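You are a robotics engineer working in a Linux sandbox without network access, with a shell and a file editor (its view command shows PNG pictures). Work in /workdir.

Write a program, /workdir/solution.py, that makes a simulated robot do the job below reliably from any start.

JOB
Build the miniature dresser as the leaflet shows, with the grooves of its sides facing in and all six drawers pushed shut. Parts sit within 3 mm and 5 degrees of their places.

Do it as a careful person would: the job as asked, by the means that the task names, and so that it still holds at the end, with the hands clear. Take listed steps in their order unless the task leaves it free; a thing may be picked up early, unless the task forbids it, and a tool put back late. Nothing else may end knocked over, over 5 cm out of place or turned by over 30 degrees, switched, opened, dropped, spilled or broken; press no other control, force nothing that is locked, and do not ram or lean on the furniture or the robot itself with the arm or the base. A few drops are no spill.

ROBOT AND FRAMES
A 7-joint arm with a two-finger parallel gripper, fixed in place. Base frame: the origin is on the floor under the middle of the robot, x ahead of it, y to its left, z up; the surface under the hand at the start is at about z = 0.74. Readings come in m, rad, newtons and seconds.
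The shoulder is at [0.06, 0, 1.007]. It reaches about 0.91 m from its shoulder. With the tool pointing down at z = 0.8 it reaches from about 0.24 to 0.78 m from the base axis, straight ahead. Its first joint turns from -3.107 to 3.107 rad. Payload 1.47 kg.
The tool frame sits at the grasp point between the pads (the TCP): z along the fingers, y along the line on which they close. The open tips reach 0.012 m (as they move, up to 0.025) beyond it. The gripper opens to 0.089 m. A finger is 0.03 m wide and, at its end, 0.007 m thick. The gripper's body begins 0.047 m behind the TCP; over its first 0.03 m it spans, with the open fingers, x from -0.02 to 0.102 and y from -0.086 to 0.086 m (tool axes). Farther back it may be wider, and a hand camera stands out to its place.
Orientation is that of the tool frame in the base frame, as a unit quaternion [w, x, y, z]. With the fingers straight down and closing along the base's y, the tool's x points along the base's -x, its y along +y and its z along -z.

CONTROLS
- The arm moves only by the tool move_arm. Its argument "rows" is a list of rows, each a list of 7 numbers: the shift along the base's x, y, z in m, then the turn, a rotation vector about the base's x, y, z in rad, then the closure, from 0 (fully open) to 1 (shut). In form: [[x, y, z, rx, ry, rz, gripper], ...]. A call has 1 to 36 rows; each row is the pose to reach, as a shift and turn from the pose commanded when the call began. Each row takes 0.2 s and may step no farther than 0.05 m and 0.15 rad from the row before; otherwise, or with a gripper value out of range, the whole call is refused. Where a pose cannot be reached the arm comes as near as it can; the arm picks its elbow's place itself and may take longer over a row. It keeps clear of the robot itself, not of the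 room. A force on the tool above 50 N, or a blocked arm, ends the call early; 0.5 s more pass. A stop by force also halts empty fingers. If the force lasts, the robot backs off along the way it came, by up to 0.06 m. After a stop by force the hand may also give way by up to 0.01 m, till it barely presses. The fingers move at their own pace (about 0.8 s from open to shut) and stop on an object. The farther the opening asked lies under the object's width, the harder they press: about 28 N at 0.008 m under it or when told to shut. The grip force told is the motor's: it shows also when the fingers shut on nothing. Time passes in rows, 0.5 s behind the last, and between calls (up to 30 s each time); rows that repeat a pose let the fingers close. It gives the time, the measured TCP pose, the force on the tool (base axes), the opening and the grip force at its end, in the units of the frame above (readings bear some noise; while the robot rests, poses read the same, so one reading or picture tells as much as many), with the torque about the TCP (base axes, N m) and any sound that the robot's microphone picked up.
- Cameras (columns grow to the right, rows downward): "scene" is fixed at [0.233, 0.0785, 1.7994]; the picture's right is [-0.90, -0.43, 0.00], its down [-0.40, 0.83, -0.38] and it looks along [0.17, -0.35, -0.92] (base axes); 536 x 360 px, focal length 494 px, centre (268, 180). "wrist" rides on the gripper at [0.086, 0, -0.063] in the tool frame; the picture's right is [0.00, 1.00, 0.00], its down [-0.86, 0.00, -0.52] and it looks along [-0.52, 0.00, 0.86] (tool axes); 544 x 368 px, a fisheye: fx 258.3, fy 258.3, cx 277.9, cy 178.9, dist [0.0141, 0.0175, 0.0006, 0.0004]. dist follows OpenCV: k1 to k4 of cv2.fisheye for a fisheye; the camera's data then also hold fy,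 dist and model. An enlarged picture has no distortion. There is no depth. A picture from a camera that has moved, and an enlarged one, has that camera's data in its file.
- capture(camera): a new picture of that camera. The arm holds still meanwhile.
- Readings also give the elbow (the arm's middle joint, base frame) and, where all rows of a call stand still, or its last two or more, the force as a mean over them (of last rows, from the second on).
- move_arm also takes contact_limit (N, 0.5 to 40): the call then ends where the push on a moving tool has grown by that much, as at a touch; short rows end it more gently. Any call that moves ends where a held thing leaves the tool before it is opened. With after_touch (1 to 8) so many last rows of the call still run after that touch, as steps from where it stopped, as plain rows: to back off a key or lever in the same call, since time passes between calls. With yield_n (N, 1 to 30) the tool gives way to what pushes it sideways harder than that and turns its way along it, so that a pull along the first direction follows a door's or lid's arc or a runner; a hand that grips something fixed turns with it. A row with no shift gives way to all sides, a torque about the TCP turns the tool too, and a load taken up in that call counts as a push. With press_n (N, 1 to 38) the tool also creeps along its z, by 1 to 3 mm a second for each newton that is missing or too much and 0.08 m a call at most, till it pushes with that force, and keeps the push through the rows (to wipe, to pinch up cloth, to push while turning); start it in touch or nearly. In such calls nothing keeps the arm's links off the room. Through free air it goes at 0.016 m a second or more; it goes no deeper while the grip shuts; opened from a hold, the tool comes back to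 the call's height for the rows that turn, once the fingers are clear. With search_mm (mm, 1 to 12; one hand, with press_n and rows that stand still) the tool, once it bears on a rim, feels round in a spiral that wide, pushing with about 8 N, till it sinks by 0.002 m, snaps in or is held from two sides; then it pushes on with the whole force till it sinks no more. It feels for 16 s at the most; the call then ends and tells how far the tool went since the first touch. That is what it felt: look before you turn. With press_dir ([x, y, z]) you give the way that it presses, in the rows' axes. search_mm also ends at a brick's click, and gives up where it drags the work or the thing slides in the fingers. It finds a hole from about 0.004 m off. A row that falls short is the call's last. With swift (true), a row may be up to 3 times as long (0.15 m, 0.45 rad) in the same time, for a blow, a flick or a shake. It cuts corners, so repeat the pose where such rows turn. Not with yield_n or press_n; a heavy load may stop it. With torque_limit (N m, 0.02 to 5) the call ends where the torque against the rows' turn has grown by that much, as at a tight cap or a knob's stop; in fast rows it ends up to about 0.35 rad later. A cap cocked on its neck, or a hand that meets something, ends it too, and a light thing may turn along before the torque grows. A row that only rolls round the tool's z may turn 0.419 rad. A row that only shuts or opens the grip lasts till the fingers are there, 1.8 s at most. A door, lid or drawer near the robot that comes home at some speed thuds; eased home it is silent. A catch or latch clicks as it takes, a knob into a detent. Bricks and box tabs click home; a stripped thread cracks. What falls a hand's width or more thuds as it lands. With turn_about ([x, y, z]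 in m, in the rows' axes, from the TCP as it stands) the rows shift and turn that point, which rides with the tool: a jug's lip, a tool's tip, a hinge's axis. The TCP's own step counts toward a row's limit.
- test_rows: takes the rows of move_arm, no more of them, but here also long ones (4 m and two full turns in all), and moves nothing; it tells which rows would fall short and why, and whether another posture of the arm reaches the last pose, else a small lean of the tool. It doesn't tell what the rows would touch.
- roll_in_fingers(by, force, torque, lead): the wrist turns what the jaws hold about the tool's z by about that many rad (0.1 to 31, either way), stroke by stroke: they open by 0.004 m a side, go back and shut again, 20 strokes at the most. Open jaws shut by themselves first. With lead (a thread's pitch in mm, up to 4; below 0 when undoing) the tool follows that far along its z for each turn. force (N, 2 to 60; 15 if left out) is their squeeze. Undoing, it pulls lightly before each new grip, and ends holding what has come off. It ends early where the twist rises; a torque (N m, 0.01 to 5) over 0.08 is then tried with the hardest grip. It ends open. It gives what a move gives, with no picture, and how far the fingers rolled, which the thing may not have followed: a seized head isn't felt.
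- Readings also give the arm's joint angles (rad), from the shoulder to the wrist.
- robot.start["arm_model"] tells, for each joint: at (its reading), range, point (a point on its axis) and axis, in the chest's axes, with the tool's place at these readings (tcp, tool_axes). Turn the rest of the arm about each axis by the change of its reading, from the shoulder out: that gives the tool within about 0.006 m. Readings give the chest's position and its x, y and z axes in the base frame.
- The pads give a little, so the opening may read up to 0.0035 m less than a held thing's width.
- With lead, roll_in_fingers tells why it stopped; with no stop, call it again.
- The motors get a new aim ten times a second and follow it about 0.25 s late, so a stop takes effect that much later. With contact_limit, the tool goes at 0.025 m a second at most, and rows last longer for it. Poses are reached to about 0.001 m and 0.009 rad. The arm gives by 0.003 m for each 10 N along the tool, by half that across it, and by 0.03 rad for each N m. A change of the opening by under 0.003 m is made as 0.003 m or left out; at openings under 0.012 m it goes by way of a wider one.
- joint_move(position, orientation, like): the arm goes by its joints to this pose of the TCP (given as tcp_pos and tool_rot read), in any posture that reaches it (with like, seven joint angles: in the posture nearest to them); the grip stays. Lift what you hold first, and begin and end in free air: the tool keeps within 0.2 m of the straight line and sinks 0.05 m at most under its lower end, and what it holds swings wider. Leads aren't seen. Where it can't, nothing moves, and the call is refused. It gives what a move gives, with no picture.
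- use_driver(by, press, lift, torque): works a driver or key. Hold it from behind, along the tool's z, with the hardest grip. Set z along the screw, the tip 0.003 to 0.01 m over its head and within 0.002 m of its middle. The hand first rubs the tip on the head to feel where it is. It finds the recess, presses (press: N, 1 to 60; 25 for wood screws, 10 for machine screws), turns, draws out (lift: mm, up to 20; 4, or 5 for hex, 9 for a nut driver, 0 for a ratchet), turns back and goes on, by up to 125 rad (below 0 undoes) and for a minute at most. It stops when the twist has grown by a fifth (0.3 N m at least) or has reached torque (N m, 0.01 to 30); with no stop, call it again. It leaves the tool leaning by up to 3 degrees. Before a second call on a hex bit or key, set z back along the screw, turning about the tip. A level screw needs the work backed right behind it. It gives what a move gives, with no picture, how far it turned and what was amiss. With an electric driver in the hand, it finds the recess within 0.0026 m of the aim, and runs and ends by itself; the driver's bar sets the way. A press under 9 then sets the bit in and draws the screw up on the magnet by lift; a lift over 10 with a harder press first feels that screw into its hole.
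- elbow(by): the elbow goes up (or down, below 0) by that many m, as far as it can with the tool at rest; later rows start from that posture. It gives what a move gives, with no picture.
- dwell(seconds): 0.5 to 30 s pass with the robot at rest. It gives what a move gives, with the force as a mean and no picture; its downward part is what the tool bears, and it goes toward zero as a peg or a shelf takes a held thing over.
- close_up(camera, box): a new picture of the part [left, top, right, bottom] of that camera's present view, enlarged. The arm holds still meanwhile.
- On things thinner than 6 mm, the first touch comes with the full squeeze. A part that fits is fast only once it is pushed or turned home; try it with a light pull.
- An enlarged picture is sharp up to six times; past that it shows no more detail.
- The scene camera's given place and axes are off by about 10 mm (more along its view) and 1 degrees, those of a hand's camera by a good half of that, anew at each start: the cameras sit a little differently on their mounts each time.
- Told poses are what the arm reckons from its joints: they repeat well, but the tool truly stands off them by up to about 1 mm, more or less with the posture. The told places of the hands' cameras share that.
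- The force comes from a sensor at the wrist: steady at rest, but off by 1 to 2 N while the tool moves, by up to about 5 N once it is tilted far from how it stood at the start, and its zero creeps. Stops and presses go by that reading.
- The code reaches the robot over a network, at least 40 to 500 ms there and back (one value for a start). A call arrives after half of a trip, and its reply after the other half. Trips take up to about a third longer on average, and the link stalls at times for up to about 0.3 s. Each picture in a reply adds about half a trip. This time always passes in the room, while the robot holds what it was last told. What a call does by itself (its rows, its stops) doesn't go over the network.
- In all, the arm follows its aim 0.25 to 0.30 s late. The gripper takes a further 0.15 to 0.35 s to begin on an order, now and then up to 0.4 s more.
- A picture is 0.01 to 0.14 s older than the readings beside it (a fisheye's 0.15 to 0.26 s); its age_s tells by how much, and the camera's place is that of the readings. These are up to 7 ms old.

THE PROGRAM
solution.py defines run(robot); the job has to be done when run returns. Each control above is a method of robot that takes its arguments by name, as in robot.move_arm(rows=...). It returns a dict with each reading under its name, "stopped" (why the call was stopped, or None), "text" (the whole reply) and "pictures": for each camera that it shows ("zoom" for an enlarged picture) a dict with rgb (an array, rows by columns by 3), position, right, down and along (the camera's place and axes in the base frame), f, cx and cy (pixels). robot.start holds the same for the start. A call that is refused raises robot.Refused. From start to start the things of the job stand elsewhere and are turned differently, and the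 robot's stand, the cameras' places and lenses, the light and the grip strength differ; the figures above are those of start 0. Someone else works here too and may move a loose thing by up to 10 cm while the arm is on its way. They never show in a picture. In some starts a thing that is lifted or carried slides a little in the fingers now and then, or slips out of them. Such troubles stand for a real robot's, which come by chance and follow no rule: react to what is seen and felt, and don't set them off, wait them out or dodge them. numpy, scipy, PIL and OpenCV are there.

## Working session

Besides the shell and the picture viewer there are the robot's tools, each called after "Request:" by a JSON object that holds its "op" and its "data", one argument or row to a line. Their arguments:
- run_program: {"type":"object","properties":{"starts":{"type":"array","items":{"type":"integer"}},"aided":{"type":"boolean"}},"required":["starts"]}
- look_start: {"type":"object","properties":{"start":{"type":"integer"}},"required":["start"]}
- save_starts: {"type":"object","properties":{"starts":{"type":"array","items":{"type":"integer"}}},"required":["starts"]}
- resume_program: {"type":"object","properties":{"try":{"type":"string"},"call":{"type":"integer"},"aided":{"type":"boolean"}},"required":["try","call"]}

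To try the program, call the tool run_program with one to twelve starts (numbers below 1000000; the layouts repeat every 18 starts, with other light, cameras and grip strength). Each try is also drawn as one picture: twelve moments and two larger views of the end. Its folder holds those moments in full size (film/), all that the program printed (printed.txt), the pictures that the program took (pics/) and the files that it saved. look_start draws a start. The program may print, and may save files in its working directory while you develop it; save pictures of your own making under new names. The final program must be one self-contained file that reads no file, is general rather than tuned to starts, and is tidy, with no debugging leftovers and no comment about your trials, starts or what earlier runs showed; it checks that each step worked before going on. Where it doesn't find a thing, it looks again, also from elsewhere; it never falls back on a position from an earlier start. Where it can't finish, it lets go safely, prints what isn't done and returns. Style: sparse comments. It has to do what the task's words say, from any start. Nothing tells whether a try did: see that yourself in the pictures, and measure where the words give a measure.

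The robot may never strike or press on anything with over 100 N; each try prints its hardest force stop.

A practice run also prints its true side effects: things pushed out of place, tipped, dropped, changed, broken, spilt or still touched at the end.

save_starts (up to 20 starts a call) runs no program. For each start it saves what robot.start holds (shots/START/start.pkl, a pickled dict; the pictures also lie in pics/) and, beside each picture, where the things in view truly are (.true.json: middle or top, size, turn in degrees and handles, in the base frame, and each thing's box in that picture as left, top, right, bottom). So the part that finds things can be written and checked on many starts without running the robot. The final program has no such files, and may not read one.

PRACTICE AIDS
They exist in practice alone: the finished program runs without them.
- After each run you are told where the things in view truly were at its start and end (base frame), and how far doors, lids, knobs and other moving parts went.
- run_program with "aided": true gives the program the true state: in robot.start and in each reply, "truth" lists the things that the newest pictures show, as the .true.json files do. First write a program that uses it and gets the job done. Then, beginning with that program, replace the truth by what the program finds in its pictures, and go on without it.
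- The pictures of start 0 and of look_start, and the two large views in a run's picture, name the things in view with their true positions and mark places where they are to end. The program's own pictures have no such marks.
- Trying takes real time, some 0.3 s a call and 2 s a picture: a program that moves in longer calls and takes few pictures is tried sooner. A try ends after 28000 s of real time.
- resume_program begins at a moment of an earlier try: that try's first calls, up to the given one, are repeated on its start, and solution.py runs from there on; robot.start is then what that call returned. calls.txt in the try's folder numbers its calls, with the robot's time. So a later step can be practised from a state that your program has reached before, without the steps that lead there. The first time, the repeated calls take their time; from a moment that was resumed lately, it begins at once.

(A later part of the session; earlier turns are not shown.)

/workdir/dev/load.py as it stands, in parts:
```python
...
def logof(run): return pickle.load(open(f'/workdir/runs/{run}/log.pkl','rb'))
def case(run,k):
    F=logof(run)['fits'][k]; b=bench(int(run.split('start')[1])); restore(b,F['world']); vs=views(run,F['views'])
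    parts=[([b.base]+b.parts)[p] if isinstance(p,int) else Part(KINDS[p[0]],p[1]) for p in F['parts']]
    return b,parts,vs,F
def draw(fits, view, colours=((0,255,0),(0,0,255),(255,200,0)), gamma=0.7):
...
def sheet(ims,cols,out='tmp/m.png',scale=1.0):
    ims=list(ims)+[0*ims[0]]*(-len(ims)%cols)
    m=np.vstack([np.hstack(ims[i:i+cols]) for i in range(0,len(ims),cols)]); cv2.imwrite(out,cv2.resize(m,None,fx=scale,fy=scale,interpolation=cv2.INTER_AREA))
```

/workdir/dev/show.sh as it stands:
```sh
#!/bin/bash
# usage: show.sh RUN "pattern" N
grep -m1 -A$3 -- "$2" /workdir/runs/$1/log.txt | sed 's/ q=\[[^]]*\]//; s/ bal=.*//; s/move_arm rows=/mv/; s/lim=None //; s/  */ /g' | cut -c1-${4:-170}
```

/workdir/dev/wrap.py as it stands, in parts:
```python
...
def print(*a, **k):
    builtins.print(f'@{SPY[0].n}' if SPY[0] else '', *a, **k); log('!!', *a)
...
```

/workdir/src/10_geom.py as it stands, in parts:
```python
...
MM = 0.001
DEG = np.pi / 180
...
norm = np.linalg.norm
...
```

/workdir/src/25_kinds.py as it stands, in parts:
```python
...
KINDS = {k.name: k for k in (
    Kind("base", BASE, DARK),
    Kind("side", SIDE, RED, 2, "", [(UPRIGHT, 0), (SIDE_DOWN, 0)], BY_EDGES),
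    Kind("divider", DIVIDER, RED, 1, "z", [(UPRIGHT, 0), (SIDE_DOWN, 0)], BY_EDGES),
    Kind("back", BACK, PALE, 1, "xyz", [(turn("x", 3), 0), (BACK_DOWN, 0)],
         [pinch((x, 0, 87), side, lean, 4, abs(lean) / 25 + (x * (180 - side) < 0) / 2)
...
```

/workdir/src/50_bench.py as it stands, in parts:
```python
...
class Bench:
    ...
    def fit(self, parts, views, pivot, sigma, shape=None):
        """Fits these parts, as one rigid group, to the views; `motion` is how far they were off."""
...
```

View /workdir/runs/018_start87/film.png

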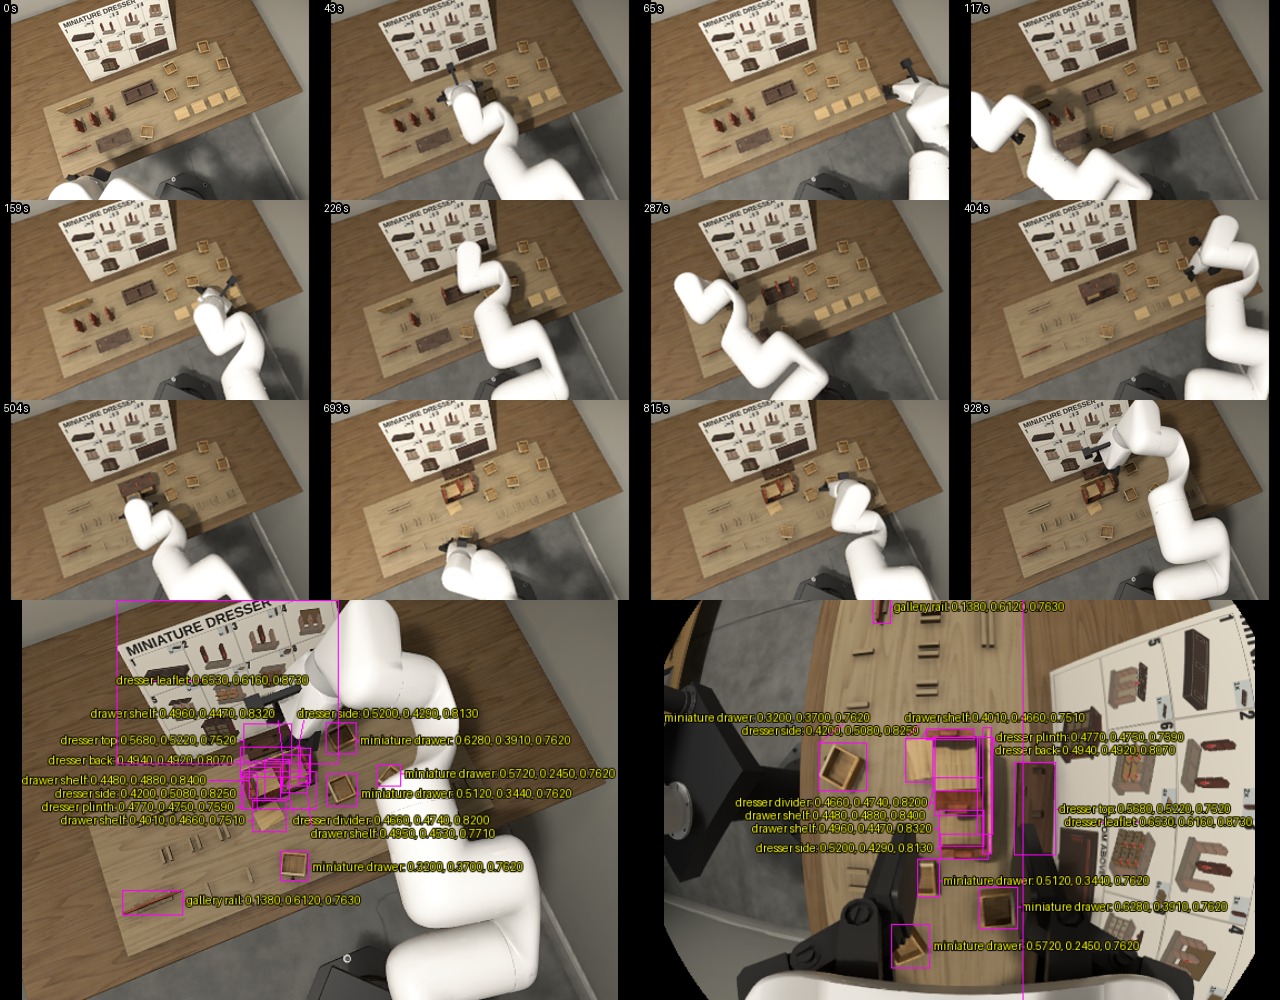

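```bash
cd /workdir; grep -n "EXAMINED\|!!" runs/018_start87/log.txt | cut -c1-150; dev/show.sh 018_start87 "== bottom left drawer" 50 170
```

```text
185:  EXAMINED left side out -0.4 True site [-0.06 -0.04] 0.0
219:  EXAMINED right side out -0.7 True site [-0.03  0.13] 0.0
253:  EXAMINED divider out -0.2 True site [0.24 0.17] 0.2
294:  EXAMINED back out -0.1 True site [0.07 0.47] 0.4
333:  EXAMINED top out -0.3 True site [0.25 0.68] 0.4
382:  EXAMINED lower left shelf out 0.9 True site [0.34 0.71] 0.2
431:  EXAMINED lower right shelf out 0.6 True site [0.17 0.87] 0.2
491:  EXAMINED upper left shelf out 1.2 True site [0.47 6.31] 0.0
541:  EXAMINED upper right shelf out 0.2 True site [0.2  6.45] 0.0
578:!! bottom left drawer: the dresser isn't where it was
626:!! bottom left drawer: the dresser isn't where it was
672:!! bottom left drawer: the dresser isn't where it was
725:!! bottom left drawer: the dresser isn't where it was
781:!! bottom left drawer: the dresser isn't where it was
842:!! bottom left drawer: the dresser isn't where it was
848:!! bottom left drawer: the arm was stopped (the held thing left the tool; the commanded pose is now the measured one)
849:!! Stopped: the bottom left drawer couldn't be fitted.
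850:!! drift [0.62 6.67] 0.1
856:!! Not done: bottom left drawer, bottom right drawer, middle left drawer, middle right drawer, upper left drawer, upper right drawer, rail.
857:!! t 928.2
== bottom left drawer mark 369 t=572
 take drawer[ -32. -176. -7.][ 0. 0. -27.] cost 0.75 room 9 g [ 0. -24. 30.] [ 0. 0.26 -0.97] [ 1.01 -0.03 0.03 2.56 -0.41 0.44 -2.06]
 route slack 1.22 z 118
 [370] mv7 t=575.6 p=[287.3 357.7 836.5] F=[ 0.1 1.2 -0.4] w=71.9 
 planned [ 1.01 -0.03 0.03 2.56 -0.41 0.44 -2.06]
 [371] joint_move rows=0 t=576.8 p=[287.8 357.8 836.5] F=[ 0.5 1.5 -0.3] w=71.9 
 [372] mv1 t=578.1 p=[287.8 357.8 836.5] F=[ 0.4 1.3 -0.2] w=68.6 
 fit 132 @374 drawer: d=[ 0.23 0.47 -0.11][ 0.43 -0.34 0.05] sup=0.66
 identify drawer[ -32. -176. -7.][ 1. -0. -27.] same=True
 [375] mv12 lim=6.0 t=584.2 p=[302. 363.3 778.3] F=[-0.2 1.5 0.1] w=68.6 
 [376] mv1 t=585.6 p=[302. 363.4 778.4] F=[-0.1 1.6 -0.1] w=50.8 
 [377] mv5 t=587.2 p=[302.7 363.2 803. ] F=[ 0.4 1.3 -0.5] w=50.8 
 fit 133 @379 drawer held: d=[-0.36 0.21 -0.41][-0.3 0.15 -0.06] sup=0.73
 route slack 1.22 z 50
 [380] mv6 t=590.4 p=[383.4 425.3 818.7] F=[ 0. 1.5 -0.3] w=50.8 
 planned [ 0.94 0.3 -0.02 2.23 -0.1 0.36 -2.91]
 [381] joint_move rows=0 t=591.8 p=[383.3 424.7 818.9] F=[ 0.3 1.4 -0.2] w=50.8 
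 [382] mv1 t=592.7 p=[390.5 434.6 798.3] F=[ 0.1 1.3 -0.3] w=50.8 
 fit 134 @384 drawer held: d=[0.28 0.54 0.06][ 0.1 -0.01 0.01] sup=0.72
 fit 135 @384 base+: d=[ 0.24 0.86 -0.29][0.01 0.02 0.07] sup=0.70
 gauge 63.8 64.0
 [385] mv5 lim=6.0 t=595.7 p=[400.7 443.4 798.8] F=[ 0. 1.2 -0.1] w=50.8 
 fit 136 @387 drawer held: d=[-0.05 -0.06 -0.09][ 0.15 -0.04 0.11] sup=0.70
 fit 137 @387 base+: d=[ 0.09 -0.13 0.06][-0. 0.04 -0.13] sup=0.57
 fit 138 @387 base+: d=[ 0.09 -0.11 0.07][-0. 0.04 -0.18] sup=0.56
 gauge 50.3 50.6
 [388] mv1 lim=6.0 t=598.0 p=[400.8 443.4 798.9] F=[-0.2 1. -0.2] w=50.8 
 [389] mv10 lim=5.0 t=600.6 p=[407.8 450.1 798.9] F=[ 0.1 1.4 -0.2] w=50.8 
 fit 139 @391 drawer held: d=[0.05 0.14 0.07][-0.05 -0.37 -0.03] sup=0.63
 fit 140 @391 base+: d=[ 0.13 -0.57 0.27][0.01 0.02 0.16] sup=0.55
 fit 141 @391 base+: d=[ 0.15 -0.67 0.28][0. 0.02 0.23] sup=0.55
 gauge 40.0 40.5
 [392] mv8 lim=5.0 t=604.4 p=[417.6 460. 799.1] F=[0.4 1.1 0.1] w=50.8 
 fit 142 @394 drawer held: d=[-0.07 -0.01 -0.22][ 0.02 -0.21 0.01] sup=0.71
 fit 143 @394 base+: d=[-0.21 -0.03 0.47][ 0.01 0. -0.11] sup=0.44
 fit 144 @394 base+: d=[-0.22 0. 0.46][ 0.01 0. -0.13] sup=0.45
!! bottom left drawer: the dresser isn't where it was
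 set down [ -31.69 -175.43 -20.3 ]
 route slack 1.22 z 260
 [395] mv16 t=610.2 p=[ 302.5 363.2 1028.2] F=[ 0.2 1.3 -0.1] w=50.8 
 [396] mv8 t=613.2 p=[303.1 362.8 803.6] F=[0.1 1. 0. ] w=50.8 
 fit 145 @398 drawer held: d=[-0.81 -0.56 0.7 ][-0.05 3.74 -0.07] sup=0.68
 [399] mv13 lim=4.0 t=617.8 p=[301.2 362.9 778.2] F=[0. 0.8 2.4] w=50.8 
 OFF [0.68 0.23 1.71] 0.13505680948398294
 [400] mv1 t=619.9 p=[300.9 362.8 776.8] F=[-0.5 1.1 0. ] w=59.1 
 [401] mv8 t=622.1 p=[281.4 356.1 832.7] F=[-0.3 1.1 -0.3] w=59.1 
 route slack 1.22 z 160
 [402] mv13 t=625.5 p=[347.7 453.5 960.5] F=[ 0. 0.8 -0.6] w=59.1 
 [403] mv1 t=626.9 p=[347.8 453.4 960.4] F=[ 0.2 0.8 -0.4] w=88.8 
 [406] mv5 t=629.6 p=[445.4 358.8 960. ] F=[ 0.1 0.9 -0.6] w=88.8 
 route slack 1.30 z 192
```

```bash
cd /workdir && python3 -c "
import cv2,numpy as np
ims=[cv2.imread(f'runs/018_start87/fit_{k:03d}_0.jpg') for k in (135,140,143)]
cv2.imwrite('tmp/m.png',np.hstack(ims))"; dev/show.sh 018_start87 "== upper left shelf" 60 150 | tail -45; for s in 72 75 78 81 84 87; do echo -n "$s: "; grep "base+" runs/018_start$s/log.txt | sed 's/.*sup=\([0-9.]*\).*/\1/' | sort -n | awk '{a[NR]=$1} END{for(i=1;i<=16;i++) printf "%s ",a[i]; print "| median", a[int(NR/2)]}'; done
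```

```text
 [304] joint_move rows=0 t=480.4 p=[384.8 427.9 929. ] F=[ 0.6 1.2 -0.7] w=57.1 
 [305] mv3 t=481.6 p=[385.3 428. 847.3] F=[0.3 1.3 0. ] w=57.1 
 fit 98 @307 shelf held: d=[ 0.98 0.28 -0.67][-0.37 -0.36 -0.19] sup=0.80
 fit 99 @307 base+: d=[0.43 0.36 0.43][0.02 0.07 0.05] sup=0.71
 gauge 64.2 64.4
 [308] mv5 lim=6.0 t=484.6 p=[395.8 437.4 847.3] F=[ 0.4 1.2 -0.8] w=57.1 
 fit 100 @310 shelf held: d=[-1.35 -0.03 -0.81][ 0.04 2.54 -0.04] sup=0.75
 fit 101 @310 base+: d=[ 0.08 -0.33 -0.06][ 0.07 0.03 -0.03] sup=0.59
 fit 102 @310 base+: d=[ 0.08 -0.33 -0.06][ 0.07 0.03 -0.03] sup=0.59
 gauge 49.0 49.5
 [311] mv3 lim=6.0 t=487.3 p=[394.3 435.9 845.3] F=[ 0.2 1.3 -0.8] w=57.1 
 fit 103 @313 shelf held: d=[1.65 0.06 0.82][ 0.04 -2.41 0.1 ] sup=0.81
 fit 104 @313 base+: d=[-0.07 0.07 0.13][ 0.04 0.05 -0.03] sup=0.60
 fit 105 @313 base+: d=[-0.07 0.07 0.14][ 0.04 0.06 -0.03] sup=0.60
 gauge 51.7 52.2
 [314] mv3 lim=6.0 t=490.1 p=[395.5 438.6 846.9] F=[ 0.4 0.9 -0.6] w=57.1 
 fit 106 @316 shelf held: d=[-0.28 -0.09 0.24][ 0.06 -0.02 0.19] sup=0.87
 fit 107 @316 base+: d=[ 0.05 0.07 -0. ][ 0.06 0.04 -0.02] sup=0.60
 fit 108 @316 base+: d=[0.05 0.08 0.01][ 0.06 0.04 -0.02] sup=0.60
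 gauge 49.9 50.0
 [317] mv1 lim=6.0 t=492.5 p=[395.4 438.4 846.7] F=[ 0.5 0.7 -0.6] w=57.1 
 [318] mv10 lim=5.0 t=495.1 p=[402.1 444.2 847.2] F=[ 0.2 1. -0.6] w=57.1 
 fit 109 @320 shelf held: d=[-1.13 0.12 -0.9 ][ 0.1 2.9 -0.16] sup=0.71
 fit 110 @320 base+: d=[-0.05 -0.12 -0.17][ 0.05 0.08 -0.05] sup=0.60
 fit 111 @320 base+: d=[-0.05 -0.12 -0.17][ 0.05 0.08 -0.05] sup=0.60
 gauge 40.1 40.7
 [321] mv8 lim=5.0 t=498.9 p=[412.2 454.9 845.3] F=[-0.5 0.4 -0.2] w=57.1 
 fit 112 @323 shelf held: d=[ 1.31 -0.16 0.88][ 0.11 -2.83 0.14] sup=0.59
 fit 113 @323 shelf held: d=[3.66 0.42 7.69][-0.27 0.77 -0.69] sup=0.56
 fit 114 @323 base+: d=[0.24 4.85 0.19][ 0.12 0.02 -0.14] sup=0.56
 fit 115 @323 base+: d=[0.23 4.98 0.14][ 0.11 0.02 -0.2 ] sup=0.56
 gauge 30.4 30.9
 pushed in: out 30.65 stop 25
 [324] mv1 t=502.0 p=[412.2 455. 845.3] F=[ 0. 1. -0.4] w=65.7 
 [325] mv5 t=503.5 p=[385.3 427.5 844.8] F=[ 0.5 1.2 -0.7] w=65.7 
 [326] mv1 t=505.4 p=[385.2 427.5 845.1] F=[ 0. 1.2 -0.6] w=22.1 
 [327] mv1 t=506.2 p=[386.9 429.5 845.6] F=[ 0. 1.4 -0.2] w=22.1 
 [328] mv19 lim=9.0 t=510.6 p=[421.6 463.3 844.8] F=[ 0.1 1.2 -0.6] w=22.1 
 [329] mv6 t=512.4 p=[401.3 442.9 886.9] F=[ 0.4 1. -0.9] w=22.1 
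 [330] mv1 t=514.0 p=[401.2 443.2 887. ] F=[ 0.4 1.2 -0.9] w=71.6 
== upper left shelf mark 330 t=514
 fit 116 @332 base+: d=[-0.04 0.21 -0.06][0.04 0.11 0. ] sup=0.69
 fit 117 @332 shelf: d=[ 0.25 -1.23 0.08][0.14 0.03 0.07] sup=0.76
 EXAMINED upper left shelf out 1.2 True site [0.47 6.31] 0.0
== upper right shelf mark 332 t=515
72: 0.61 0.61 0.65 0.66 0.66 0.66 0.66 0.67 0.67 0.67 0.68 0.68 0.68 0.69 0.69 0.69 | median 0.73
75: 0.52 0.52 0.55 0.55 0.55 0.56 0.56 0.59 0.59 0.59 0.60 0.60 0.60 0.62 0.62 0.62 | median 0.70
78: 0.35 0.41 0.42 0.43 0.52 0.52 0.55 0.55 0.57 0.57 0.57 0.57 0.58 0.60 0.60 0.60 | median 0.69
81: 0.57 0.58 0.59 0.60 0.60 0.60 0.61 0.61 0.61 0.61 0.61 0.61 0.61 0.61 0.62 0.63 | median 0.70
84: 0.30 0.32 0.34 0.34 0.41 0.42 0.42 0.42 0.43 0.43 0.43 0.43 0.60 0.61 0.61 0.62 | median 0.71
87: 0.11 0.14 0.16 0.17 0.17 0.18 0.18 0.19 0.19 0.19 0.19 0.19 0.19 0.19 0.19 0.19 | median 0.53
```

View /workdir/tmp/m.png

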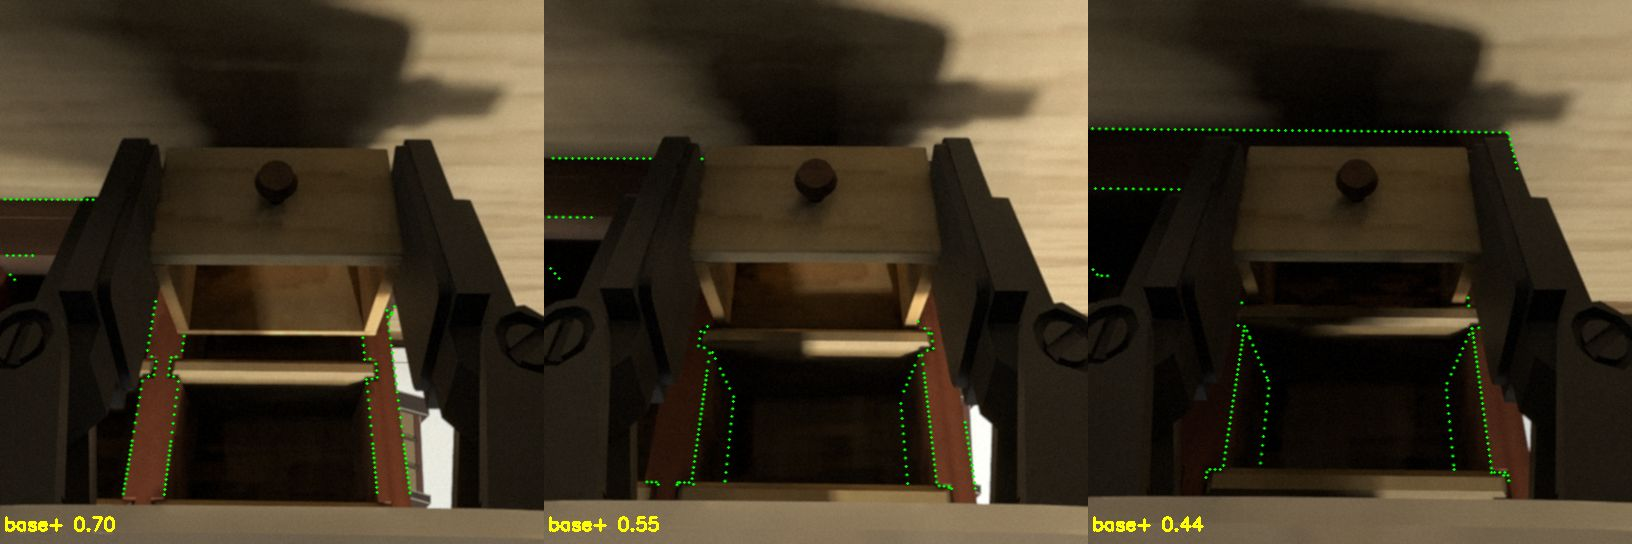

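```bash
cd /workdir && cat > tmp/t.py <<'E'
from dev.load import *
import re
for s in (72,75,78,81,84,87):
    run=f'018_start{s}'; n=0
    for k,F in logof(run)['fits'].items():
        w=F['world']
        if w['held'] is not None and F['parts']==[w['held']+1] and tuple(F['sigma'])==(2,0.4,2,0.6,3,1):
            n+=1; d=F['d']
            if norm(d[:3])>1.3*MM or norm(d[3:6])>1.3*DEG:
                b,parts,vs,F=case(run,k)
                f=b.fit(parts,vs,F['pivot'],F['sigma']); t=b.fit(parts,vs,F['pivot'],(0.8,0.4,0.6,0.4,0.5,0.6))
                print(s,k,parts[0].kind.name,f'{f.d[:3]/MM}{f.d[3:6]/DEG} {f.support:.2f} | {t.d[:3]/MM}{t.d[3:6]/DEG} {t.support:.2f}')
    print(s,'of',n)
E
python3 tmp/t.py
```

```text
 72 84 shelf [-2.73 -0.03 -0.7 ][-0.04  2.46  0.03] 0.80 | [-0.13 -0.06 -0.04][-0.02  0.02 -0.04] 0.81
 72 94 shelf [-2.05 -0.02 -1.08][0.1  2.73 0.07] 0.68 | [ 0.07 -0.15 -0.01][-0.02  0.19 -0.04] 0.74
 72 96 shelf [ 1.73 -0.17  1.53][-0.03 -2.57 -0.02] 0.68 | [-0.19 -0.06  0.26][ 0.02 -0.01  0.04] 0.54
 72 104 shelf [-1.95 -0.08 -0.94][-0.02  2.62  0.12] 0.76 | [ 0.06 -0.12  0.08][-0.09  0.16  0.01] 0.72
 72 106 shelf [1.47 0.15 0.95][-0.22 -2.67 -0.31] 0.72 | [-0.49  0.2  -0.24][-0.1  -0.15 -0.13] 0.60
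 72 108 shelf [-1.85 -0.19 -0.47][0.02 2.72 0.02] 0.69 | [ 0.18 -0.1   0.51][0.02 0.31 0.06] 0.67
 72 110 shelf [ 1.7  -0.2   0.86][ 0.02 -2.66  0.04] 0.73 | [-0.48 -0.19 -0.2 ][ 0.06 -0.14  0.07] 0.58
 72 165 drawer [-1.   -0.73  0.81][-0.03 -0.12  0.01] 0.65 | [-0.87 -0.73  0.69][-0.01 -0.07  0.02] 0.65
 72 177 drawer [-1.19 -1.08  0.74][-0.05 -0.1  -0.51] 0.64 | [-1.05 -1.08  0.61][-0.04 -0.05 -0.48] 0.63
 72 of 68
 75 73 shelf [-1.39 -0.14 -1.76][-0.07  2.7  -0.02] 0.75 | [-0.1  -0.22 -0.06][-0.06 -0.01 -0.08] 0.87
 75 75 shelf [ 0.97 -0.11  1.62][-0.13 -2.64 -0.21] 0.79 | [-0.29  0.   -0.11][-0.05  0.05 -0.09] 0.63
 75 79 shelf [-1.92 -0.   -1.49][-0.1   2.55 -0.1 ] 0.73 | [-0.17  0.   -0.24][-0.07 -0.01 -0.03] 0.79
 75 82 shelf [1.74 0.26 1.69][-0.16 -2.6  -0.27] 0.76 | [0.35 0.03 0.05][ 0.02  0.08 -0.05] 0.68
 75 94 shelf [-2.23 -0.12 -0.35][ 0.17  2.52 -0.09] 0.80 | [ 0.14 -0.12  0.31][ 0.08  0.13 -0.12] 0.83
 75 107 shelf [-1.33  0.03 -1.36][-0.07  1.78  0.01] 0.70 | [-2.08 -0.29 -0.47][0.03 1.24 0.15] 0.66
 75 120 shelf [-1.75 -0.19 -0.92][0.22 1.32 0.12] 0.59 | [ 0.36 -0.18 -0.18][ 0.03 -0.66  0.  ] 0.61
 75 127 drawer [-1.36  0.12  0.54][ 0.16  0.   -0.  ] 0.65 | [-1.24  0.11  0.43][ 0.15  0.03 -0.01] 0.65
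 75 140 drawer [-0.64 -1.45  0.63][-0.22  0.16 -0.65] 0.73 | [-0.58 -1.44  0.58][-0.17  0.18 -0.6 ] 0.72
 75 of 71
 78 107 shelf [-1.67  0.09 -1.38][-0.11  2.71 -0.27] 0.73 | [-0.19  0.26 -0.09][-0.03  0.17 -0.07] 0.74
 78 109 shelf [1.3  0.11 1.63][-0.1  -2.55  0.1 ] 0.74 | [-0.09  0.13  0.09][-0.08  0.12 -0.01] 0.53
 78 115 drawer [-0.12  0.79  2.07][-0.15  3.63  0.02] 0.83 | [1.25 0.34 0.84][0.07 0.94 0.37] 0.42
 78 152 drawer [ 1.14  0.28 -0.8 ][ 0.07  2.46 -0.08] 0.77 | [ 0.73  0.27 -0.28][-0.    2.02 -0.05] 0.70
 78 183 drawer [ 1.03 -0.26 -1.3 ][-0.04  1.44  0.01] 0.66 | [-0.26 -0.25 -0.27][ 0.04 -0.16  0.02] 0.64
 78 185 drawer [-1.07 -0.1   0.99][ 0.15 -1.5  -0.03] 0.71 | [-0.7 -0.1  0.7][ 0.08 -0.56 -0.05] 0.63
 78 of 68
 81 75 shelf [ 1.34 -0.12  0.24][-0.05  0.17  0.23] 0.81 | [ 1.18 -0.14  0.4 ][-0.05  0.11  0.2 ] 0.80
 81 171 drawer [ 1.68  0.01 -0.46][-0.29  0.31  0.07] 0.78 | [ 1.44 -0.02 -0.23][-0.23  0.2   0.07] 0.76
 81 200 drawer [-1.09  0.71  0.11][-0.03 -0.2   0.06] 0.81 | [-1.07  0.71  0.09][-0.03 -0.19  0.07] 0.81
 81 202 drawer [-1.   -1.29  0.52][ 0.04 -0.17 -0.07] 0.71 | [-0.9  -1.29  0.42][ 0.04 -0.14 -0.07] 0.71
 81 of 68
 84 35 side [-1.35 -0.18 -0.46][ 0.16 -0.26 -0.01] 0.80 | [-1.27 -0.18 -0.5 ][ 0.14 -0.24 -0.02] 0.80
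 84 169 drawer [-0.79 -1.18  0.73][-0.03 -0.11 -0.21] 0.66 | [-0.67 -1.19  0.63][-0.02 -0.07 -0.21] 0.65
 84 181 drawer [-0.41 -1.78 -0.7 ][-0.02  0.14 -0.19] 0.77 | [-0.45 -1.77 -0.66][-0.    0.13 -0.16] 0.77
 84 193 drawer [-0.34 -1.47 -0.39][ 0.05  0.23 -0.25] 0.78 | [-0.36 -1.46 -0.37][ 0.05  0.22 -0.24] 0.78
 84 194 drawer [ 1.01  1.04 -0.19][-0.31  0.25 -0.09] 0.75 | [ 0.86  1.07 -0.06][-0.25  0.19 -0.04] 0.74
 84 of 68
 87 69 shelf [0.82 0.28 0.14][-0.07  1.49 -0.39] 0.72 | [0.49 0.34 0.56][-0.02  1.2  -0.29] 0.69
 87 85 shelf [ 2.31  0.13 -1.69][-0.14  1.94 -0.07] 0.82 | [0.45 0.31 0.33][-0.15  1.11 -0.11] 0.75
 87 87 shelf [-1.02  0.27  1.14][-0.16 -0.36 -0.03] 0.78 | [-0.22  0.16  0.31][-0.15 -0.03 -0.07] 0.73
 87 100 shelf [-1.35 -0.03 -0.81][ 0.04  2.54 -0.04] 0.75 | [0.43 0.01 0.26][0.04 0.05 0.07] 0.90
 87 103 shelf [1.65 0.06 0.82][ 0.04 -2.41  0.1 ] 0.81 | [-0.25  0.02 -0.17][ 0.02  0.03 -0.02] 0.66
 87 109 shelf [-1.13  0.12 -0.9 ][ 0.1   2.9  -0.16] 0.71 | [0.43 0.08 0.32][ 0.07  0.35 -0.12] 0.61
 87 112 shelf [ 1.31 -0.16  0.88][ 0.11 -2.83  0.14] 0.59 | [ 1.33 -0.29  0.57][0.09 0.01 0.13] 0.41
 87 119 shelf [-1.43 -0.05  2.43][-0.14 -0.99  0.33] 0.84 | [ 0.34 -0.44  0.54][-0.06 -0.28  0.38] 0.74
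 87 145 drawer [-0.81 -0.56  0.7 ][-0.05  3.74 -0.07] 0.68 | [-0.63 -0.58  0.6 ][0.01 2.51 0.05] 0.53
 87 200 drawer [-0.93  0.89  0.55][-0.02 -0.1   0.41] 0.66 | [-0.84  0.89  0.47][-0.02 -0.07  0.38] 0.66
 87 204 drawer [-0.19 -0.24  0.26][0.21 3.73 0.02] 0.61 | [-0.03 -0.14  0.15][-0.03  1.56 -0.35] 0.38
 87 of 58
```

```bash
cd /workdir && cat > tmp/t.py <<'E'
from dev.load import *
ims=[]
for s,k in ((72,84),(72,104),(87,100),(87,109),(87,85),(75,107)):
    b,parts,vs,F=case(f'018_start{s}',k)
    f=b.fit(parts,vs,F['pivot'],F['sigma']); t=b.fit(parts,vs,F['pivot'],(0.8,0.4,0.6,0.4,0.5,0.6))
    im=draw([t,f],vs[0]); ims.append(cv2.resize(im[130:420,90:454],None,fx=1.75,fy=1.75,interpolation=cv2.INTER_CUBIC))
sheet(ims,3)
E
python3 tmp/t.py
```

```text
(no output)
```

View /workdir/tmp/m.png

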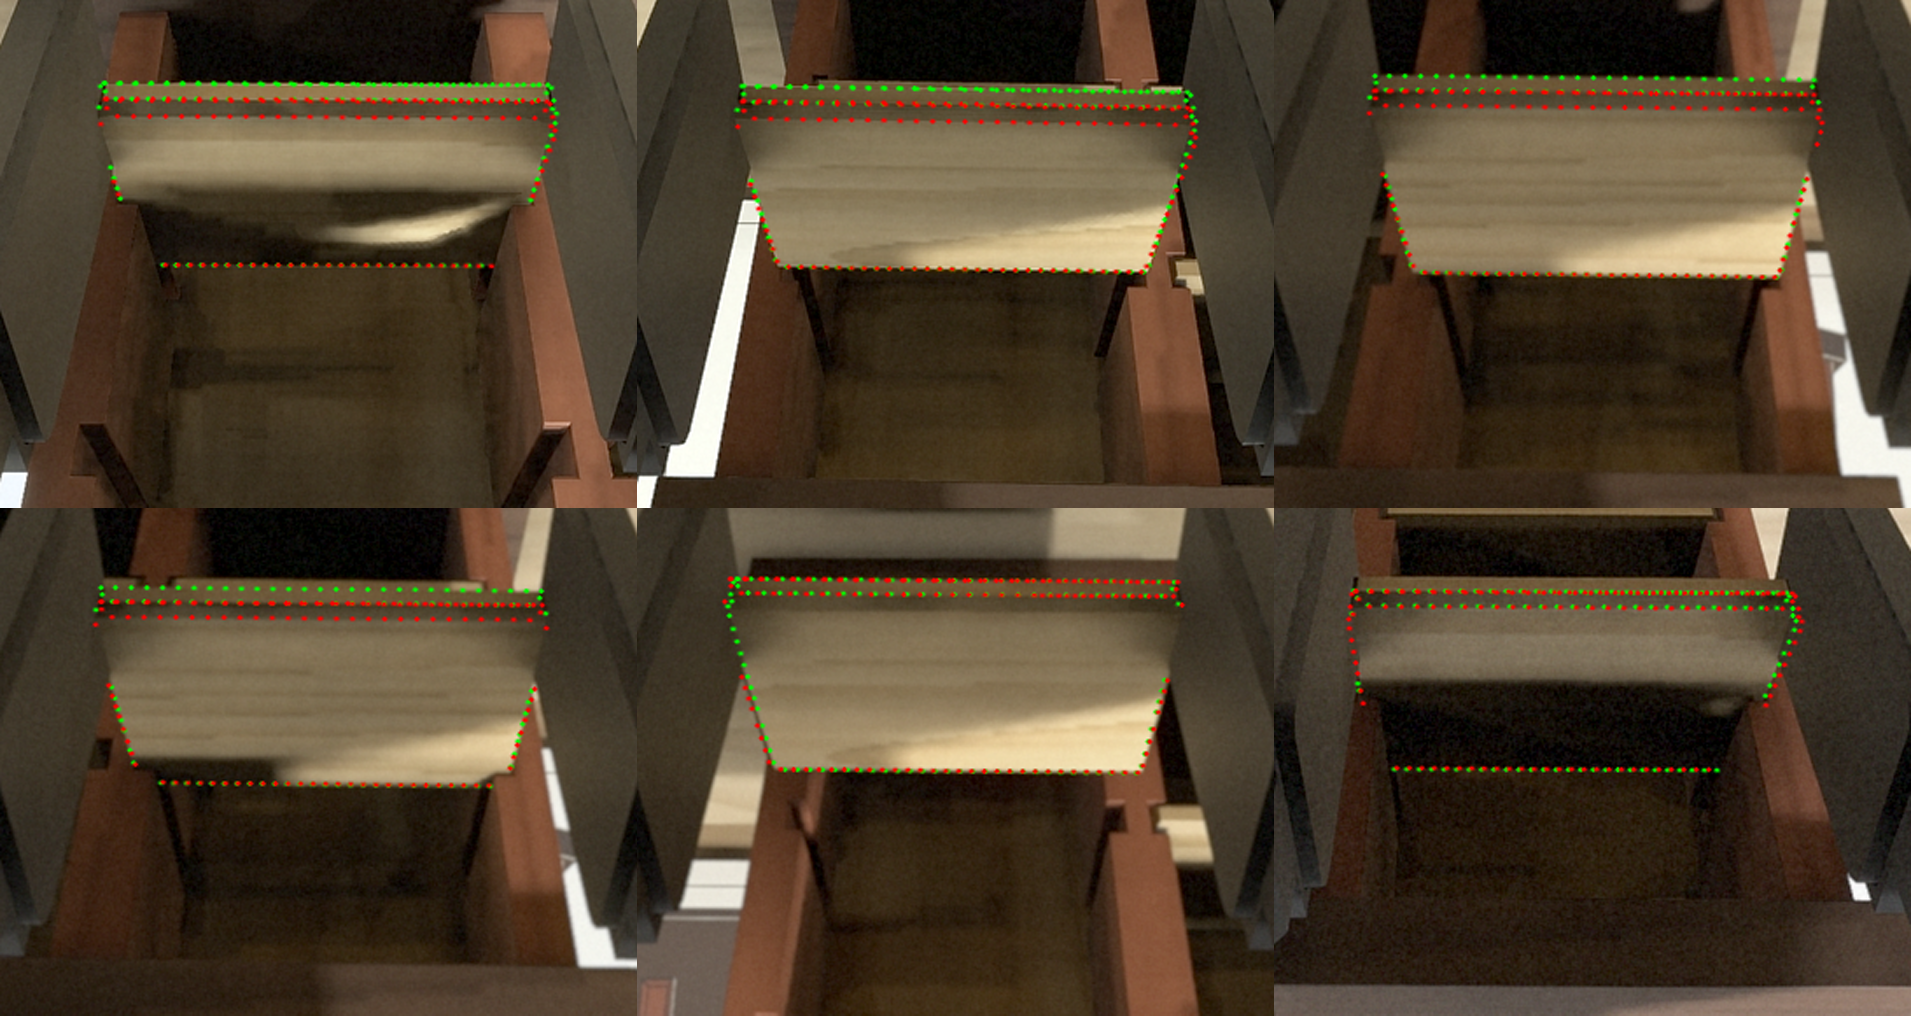

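```bash
cd /workdir && cat > tmp/t.py <<'E'
from dev.load import *
import collections
for k in KINDS.values():
    s=k.bulk; print(k.name, sorted(collections.Counter((round(b),int(l)) for b,l in zip(s.bend,s.length) if b<70).items()))
E
python3 tmp/t.py
```

```text
 base []
 side [((22, 8), 8), ((34, 8), 24), ((34, 20), 40), ((34, 32), 64), ((56, 4), 16), ((56, 16), 32), ((56, 28), 56), ((68, 4), 30)]
 divider [((22, 10), 10), ((34, 10), 30), ((34, 20), 40), ((34, 32), 64), ((56, 6), 24), ((56, 16), 32), ((56, 28), 56), ((68, 4), 30)]
 back [((22, 130), 390), ((34, 4), 8), ((34, 130), 130), ((56, 2), 6), ((56, 128), 129), ((68, 128), 129), ((68, 130), 260)]
 top []
 shelf [((22, 57), 58), ((34, 4), 20), ((34, 57), 174), ((56, 2), 12), ((56, 55), 220), ((68, 2), 12)]
 drawer [((22, 2), 24), ((22, 4), 60), ((34, 1), 20), ((34, 2), 48), ((34, 26), 52), ((34, 51), 102), ((45, 1), 4), ((56, 2), 36), ((56, 23), 46), ((56, 48), 96), ((68, 1), 22), ((68, 3), 8)]
 rail [((34, 5), 20), ((34, 13), 56), ((56, 2), 12), ((56, 11), 48), ((68, 2), 18)]
```

```bash
cd /workdir && f() { grep -B$3 -A$4 -- "$2" runs/$1/log.txt | grep -v "^  \[\|route\|planned" | sed 's/ bal=.*//; s/  */ /g' | cut -c1-$5; echo; }; f 018_start84 "!! left side" 8 45 200; f 018_start84 "!! lower right shelf" 8 50 200;  f 018_start84 "!! bottom left drawer" 8 40 160; f 018_start84 "!! upper right drawer" 8 40 160; f 018_start78 "!! bottom right drawer" 8 40 160
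```

```text
== left side mark 144 t=294
 take side[-150. -54. 36.][-0. 0. 0.] cost 0.21 room 9 g [ 0. 0. 81.] [ 0. 0. -1.] [ 1.34 0.34 0. 1.79 0.01 1.01 -1.02]
 fit 16 @149 side: d=[ 0.75 -0.24 -0.29][ 0.09 -0.38 -0.08] sup=0.74
!! left side: the side isn't where it was
 judge rail[-335. -139. -5.][ 0. -3. -180.] 0.72 views 2 like 0.61
 judge divider[-215. -53. 37.][ -0. 0. -180.] 0.76 views 3 like 0.58
 judge side[-150. -53. 36.][0. 0. 0.] 0.78 views 3 like 0.81
 judge side[-280. -54. 37.][ -0. 0. -180.] 0.78 views 2 like 0.68
 judge top[-175. -157. -7.][ -0. -180. -0.] 0.75 views 3 like 0.77
 judge back[-270. 34. 32.][-177. -0. -0.] 0.58 views 1 like 0.87
 FOUND 16 drawer[117. -32. -7.][ 0. 0. 95.] drawer[262. 5. -7.][ 0. 0. 165.] rail[-335. -139. -5.][ 0. -3. -180.] divider[-215. -53. 37.][ -0. 0. -180.] side[-150. -53. 36.][0. 0. 0.] side[-280. -54. 
 fit 17 @162 base: d=[-0.23 0.02 0.06][ 0. -0. -0.01] sup=0.80
 fit 18 @162 base: d=[-0.39 -0.27 0.04][-0. -0. -1.61] sup=0.72
 fit 19 @162 base: d=[1.2 0.08 0.01][-0. -0. -0.08] sup=0.39
 fit 20 @162 base: d=[1.38 0.35 0.02][-0. -0. -0.23] sup=0.39
 fit 21 @162 base: d=[ 0.27 -0.4 -0.01][-0. -0. -0.51] sup=0.33
 fit 22 @162 base: d=[ 0.25 0.2 -0.02][ 0. -0. -1.92] sup=0.39
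== left side mark 162 t=321
 take side[-280. -54. 37.][ -0. 0. -180.] cost 0.58 room 9 g [ 0. 0. 81.] [ 0. 0. -1.] [1.51 0.62 0. 1.36 0. 1.16 2.3 ]
 fit 23 @167 side: d=[-0.29 -0.24 0.1 ][-0.08 0.18 -0.25] sup=0.69
 identify side[-280. -54. 37.][ 1. -0. 180.] same=True
 fit 24 @172 side held: d=[-0.23 -0.45 0.73][-0.04 1.2 -0.19] sup=0.73
 fit 25 @177 side held: d=[1.03 0.17 0.38][-0.03 0.31 -0.05] sup=0.73
 fit 26 @177 base: d=[ 0.35 -0.49 -0.07][-0. -0. -0.04] sup=0.93
 gauge 27.7 28.0
 fit 27 @180 side held: d=[ 0.11 -0.26 -0.32][-0.02 -0.6 0.04] sup=0.78
 fit 28 @180 base: d=[ 0.1 -0.1 -0.06][-0. -0. -0.01] sup=0.93
 gauge 15.7 16.1
 fit 29 @184 side held: d=[ 0.05 0.07 -0.04][-0.1 -0.13 0.03] sup=0.76

 fit 90 @331 shelf: d=[-0.17 -0.15 0.17][-0.18 0.06 -0.05] sup=0.92
!! lower right shelf: the arm didn't get there (stopped in row 5: the held thing left the tool; the commanded pose is now the measured one)
 judge drawer[117. -32. -7.][ 0. 0. 95.] 0.78 views 3 like 0.51
 judge drawer[261. 5. -7.][ 1. 0. 165.] 0.78 views 2 like 0.69
 judge shelf[ 375. -157. -9.][ -3. -0. -180.] 0.56 views 2 like 0.91
 judge drawer[396. -21. -8.][ 0. -0. 162.] 0.79 views 1 like 0.68
 judge drawer[222. -86. -7.][ -1. 1. -123.] 0.74 views 3 like 0.63
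 judge drawer[328. 102. -9.][ -5. -19. -145.] 0.84 views 1 like 0.54
 judge shelf[ 135. -157. -9.][ -1. 0. -180.] 0.61 views 3 like 0.59
 judge shelf[ 214. -158. -9.][ -0. 1. -180.] 0.67 views 3 like 0.75
 judge shelf[ 192. -158. -9.][0. 0. 0.] 0.44 views 3 like 0.63
 identify shelf[ 213. -158. -9.][0. 0. 1.] same=True
 judge shelf[ 213. -158. -9.][1. 0. 1.] 0.68 views 3 like 0.76
 FOUND 16 drawer[117. -32. -7.][ 0. 0. 95.] drawer[261. 5. -7.][ 1. 0. 165.] rail[-335. -139. -5.][ 0. -3. -180.] shelf[ 375. -157. -9.][ -3. -0. -180.] drawer[396. -21. -8.][ 0. -0. 162.] drawer[222.
 fit 91 @349 base+: d=[-1.34 -0.07 0.02][-0.01 -0. 0.01] sup=0.78
 fit 92 @349 base+: d=[ 0.56 1.87 -0.01][-0.01 0. -0.04] sup=0.79
 fit 93 @349 base+: d=[-0.93 0.87 0. ][-0.01 -0. 0.85] sup=0.34
 fit 94 @349 base+: d=[-0.41 1.12 -0. ][-0. 0. 2.13] sup=0.42
 fit 95 @349 base+: d=[ 0.7 1.88 -0.04][-0.01 0. 0.01] sup=0.41
 fit 96 @349 base+: d=[ 0.83 2.16 -0.04][-0. -0. 0.24] sup=0.42
== lower right shelf mark 349 t=648
 take shelf[ 213. -158. -9.][1. 0. 1.] cost 0.84 room 7 g [ 0. -27. 16.] [ 0. 0.17 -0.98] [ 0.62 0.12 -0. 2.28 -0.02 0.91 -0.16]
 fit 97 @353 shelf: d=[ 0.23 -0.26 0.31][-0.57 -0.41 -0.18] sup=0.90
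 fit 98 @358 shelf held: d=[-0.08 -0.79 -0.18][ 0.64 -0.06 0.38] sup=0.81
 fit 99 @363 shelf held: d=[-0.36 0.57 -0.07][-0.82 -0.33 -0.93] sup=0.76
 fit 100 @363 base+: d=[1.66 0.49 0.29][0.01 0.03 0.01] sup=0.76
 gauge 63.2 64.1
 fit 101 @366 shelf held: d=[-0.15 0.11 0.24][-0.07 0.15 0.09] sup=0.84
 fit 102 @366 base+: d=[-0. 0.06 0.23][ 0.01 0.03 -0. ] sup=0.74

 EXAMINED upper right shelf out 0.9 True site [0.69 1.72] 0.4
== bottom left drawer mark 462 t=851
 take drawer[427. 64. -8.][ -15. 10. -113.] cost 0.30 room 9 g [ 0. -24. 30.] [ 0. 0.26 -0.97] [ 0.37 0.91 -0. 1.03 -0.01 1.31 -1.57]
 fit 135 @467 drawer: d=[-3.11 3.55 -0.98][ 0.56 -0.07 0.25] sup=0.04
!! bottom left drawer: the drawer isn't where it was
 judge drawer[261. 6. -7.][ 1. 0. 165.] 0.68 views 3 like 0.43
 judge drawer[397. -20. -7.][ 0. 0. 162.] 0.73 views 3 like 0.57
 judge drawer[221. -86. -7.][ -2. -0. -123.] 0.63 views 2 like 0.46
 judge drawer[328. 103. -7.][ -6. -19. -145.] 0.82 views 3 like 0.62
 judge drawer[490. 31. -13.][ 0. -0. -124.] 0.73 views 3 like 0.57
 identify drawer[490. 31. -14.][ 0. -0. -124.] same=True
 judge drawer[490. 31. -15.][ 1. -0. -124.] 0.78 views 3 like 0.56
 FOUND 16 drawer[117. -32. -7.][ 0. 0. 95.] drawer[261. 6. -7.][ 1. 0. 165.] rail[-335. -139. -5.][ 0. -3. -180.] drawer[397. -20. -7.][ 0. 0. 162.] drawer[221.
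 fit 136 @480 base+: d=[-1.34 -0.68 0.01][ 0.01 -0.01 0.03] sup=0.79
 fit 137 @480 base+: d=[ 0.55 1.26 -0.02][-0.01 0.01 0.03] sup=0.79
 fit 138 @480 base+: d=[ 0.67 1.25 -0.04][-0.01 0. 0.13] sup=0.43
 fit 139 @480 base+: d=[ 0.74 1.29 -0.05][-0. 0. 0.21] sup=0.43
 fit 140 @480 base+: d=[-0.99 -0.38 -0.01][ 0. -0.01 0.75] sup=0.32
 fit 141 @480 base+: d=[-0.36 -1.87 -0.01][0. 0. 2.18] sup=0.42
== bottom left drawer mark 480 t=886
 take drawer[397. -20. -7.][ 0. 0. 162.] cost 0.51 room 9 g [ 0. -24. 30.] [ 0. 0.26 -0.97] [ 0.35 0.82 -0. 1.18 -0.03 1.4 -0.12]
 fit 142 @484 drawer: d=[-0.42 -0.97 0.14][-0.42 0.24 -0.08] sup=0.72
 identify drawer[396. -21. -7.][ 0. 1. 162.] same=True
 fit 143 @489 drawer held: d=[-0.11 -1.06 -0.08][-0.06 0.14 -0.11] sup=0.78
 fit 144 @494 drawer held: d=[ 0.44 1.1 -0.48][-0.25 0.19 -0.17] sup=0.76
 fit 145 @494 base+: d=[1.99 0.48 0.31][ 0.01 0.03 -0. ] sup=0.67

 take drawer[328. 103. -7.][ -6. -19. -145.] cost 1.25 room 9 g [ 0. 4. 32.] [ 0. -0.34 -0.94] [ 0.4 0.81 0.03 1.22 0.18 1.15 -1. ]
 OFF [0.07 1.24 0.9 ] 0.26535847339527235
 fit 204 @655 drawer: d=[-0.43 -0.99 0.56][ 0.08 0.21 -0.16] sup=0.77
!! upper right drawer: the drawer isn't where it was
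 judge drawer[328. 102. -8.][ -5. -19. -145.] 0.78 views 3 like 0.65
 FOUND 16 rail[-335. -139. -5.][ 0. -3. -180.] drawer[328. 102. -8.][ -5. -19. -145.]
 fit 205 @669 base+: d=[-1.15 -0.36 -0.06][-0. -0. 0.15] sup=0.81
 fit 206 @669 base+: d=[ 0.74 1.57 -0.07][-0. 0. 0.1] sup=0.82
 fit 207 @669 base+: d=[ 0.94 0.87 -0.04][-0. 0. 0.39] sup=0.30
 fit 208 @669 base+: d=[ 1.82 3.21 -0.04][-0. -0. 2.56] sup=0.43
 fit 209 @669 base+: d=[-1.65 0.56 0. ][-0. -0. -0.74] sup=0.34
 fit 210 @669 base+: d=[-2.3 0.27 -0.04][-0. -0. -2.19] sup=0.43
== upper right drawer mark 669 t=1248
!! make room upper right drawer
 take drawer[328. 102. -8.][ -5. -19. -145.] cost 1.56 room 9 g [ 0. 4. 32.] [-0. -0.34 -0.94] [0.4 0.8 0.03 1.24 0.18 1.14 2.14]
 fit 211 @675 drawer: d=[0.11 0.05 0.8 ][-0.42 0.16 0.14] sup=0.78
 identify drawer[328. 102. -7.][ -6. -19. -145.] same=True
 fit 212 @680 drawer held: d=[ 0.39 0.06 -0.06][-0.05 -0.02 0.04] sup=0.74
 set down [210. -54.1 -20. ]
 fit 213 @684 drawer held: d=[ 0.26 0.04 -0.15][0.02 0.11 0.05] sup=0.76

 fit 127 @407 drawer: d=[-0.01 -1.17 -0.01][ 0.03 0. -0.02] sup=0.74
 EXAMINED bottom left drawer out 1.2 True site [0.81 6.15] -0.1
== bottom right drawer mark 407 t=718
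 take drawer[ 29. -188. -7.][ -0. -0. -59.] cost 0.76 room 9 g [ 0. -24. 30.] [ 0. 0.26 -0.97] [ 1.12 -0.09 0.03 2.58 -0.43 0.65 -1.41]
 fit 128 @411 drawer: d=[-3.24 6.06 0.68][-0.44 0.38 -3.19] sup=0.05
!! bottom right drawer: the drawer isn't where it was
 OFF [-1.09 -0.41 -1.11] 0.26180618241884507
 judge drawer[145. -90. -7.][ 0. 0. 100.] 0.73 views 1 like 0.56
 judge drawer[ 39. -106. -7.][ 1. 1. 118.] 0.62 views 3 like 0.55
 identify drawer[ 39. -106. -7.][ -0. 0. -62.] same=False
 judge drawer[ 40. -106. -7.][ 0. -0. -62.] 0.76 views 3 like 0.54
 FOUND 16 drawer[143. 47. -7.][ -0. 0. -121.] drawer[145. -90. -7.][ 0. 0. 100.] drawer[398. 68. -7.][ 0. -0. -6.] rail[-335. -138. -5.][ 2. -0. -0.] drawer[323
 fit 129 @424 base+: d=[-0.14 0.02 -0.06][-0. 0. 0.08] sup=0.81
 fit 130 @424 base+: d=[-0.17 2.03 -0.04][-0.01 0. 0.03] sup=0.76
 fit 131 @424 base+: d=[ 0.32 1.88 -0.05][-0.01 0. 0.91] sup=0.35
 fit 132 @424 base+: d=[ 0.97 3.59 -0.05][ 0. -0. 2.52] sup=0.43
 fit 133 @424 base+: d=[-0.25 1.99 -0.01][-0.01 -0. -0.1 ] sup=0.41
 fit 134 @424 base+: d=[-0.28 2.03 -0.02][ 0. -0. -0.14] sup=0.42
== bottom right drawer mark 424 t=747
 take drawer[ 40. -106. -7.][ 0. -0. -62.] cost 1.00 room 9 g [ 0. -24. 30.] [ 0. 0.26 -0.97] [ 1.08 0.14 -0.01 2.3 -0.41 0.69 -1.46]
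 fit 135 @429 drawer: d=[ 0.4 0.37 -0.09][ 0.14 -0.41 -0.04] sup=0.67
 identify drawer[ 40. -105. -7.][ 0. -0. -62.] same=True
 fit 136 @434 drawer held: d=[-0.28 -0.44 0.22][-0.06 0.15 0.02] sup=0.70
 fit 137 @438 drawer held: d=[ 0.34 0.51 -0.54][-0.09 0.09 -0.09] sup=0.72
 fit 138 @438 base+: d=[-0.05 1.09 -0.12][-0.01 -0.03 0.07] sup=0.65
 gauge 64.8 64.9
 fit 139 @441 drawer held: d=[-0.19 0.12 0.24][ 0.05 -0.07 0.07] sup=0.73
 fit 140 @441 base+: d=[-0.04 0.23 0.03][-0.01 -0.03 0.15] sup=0.60
```

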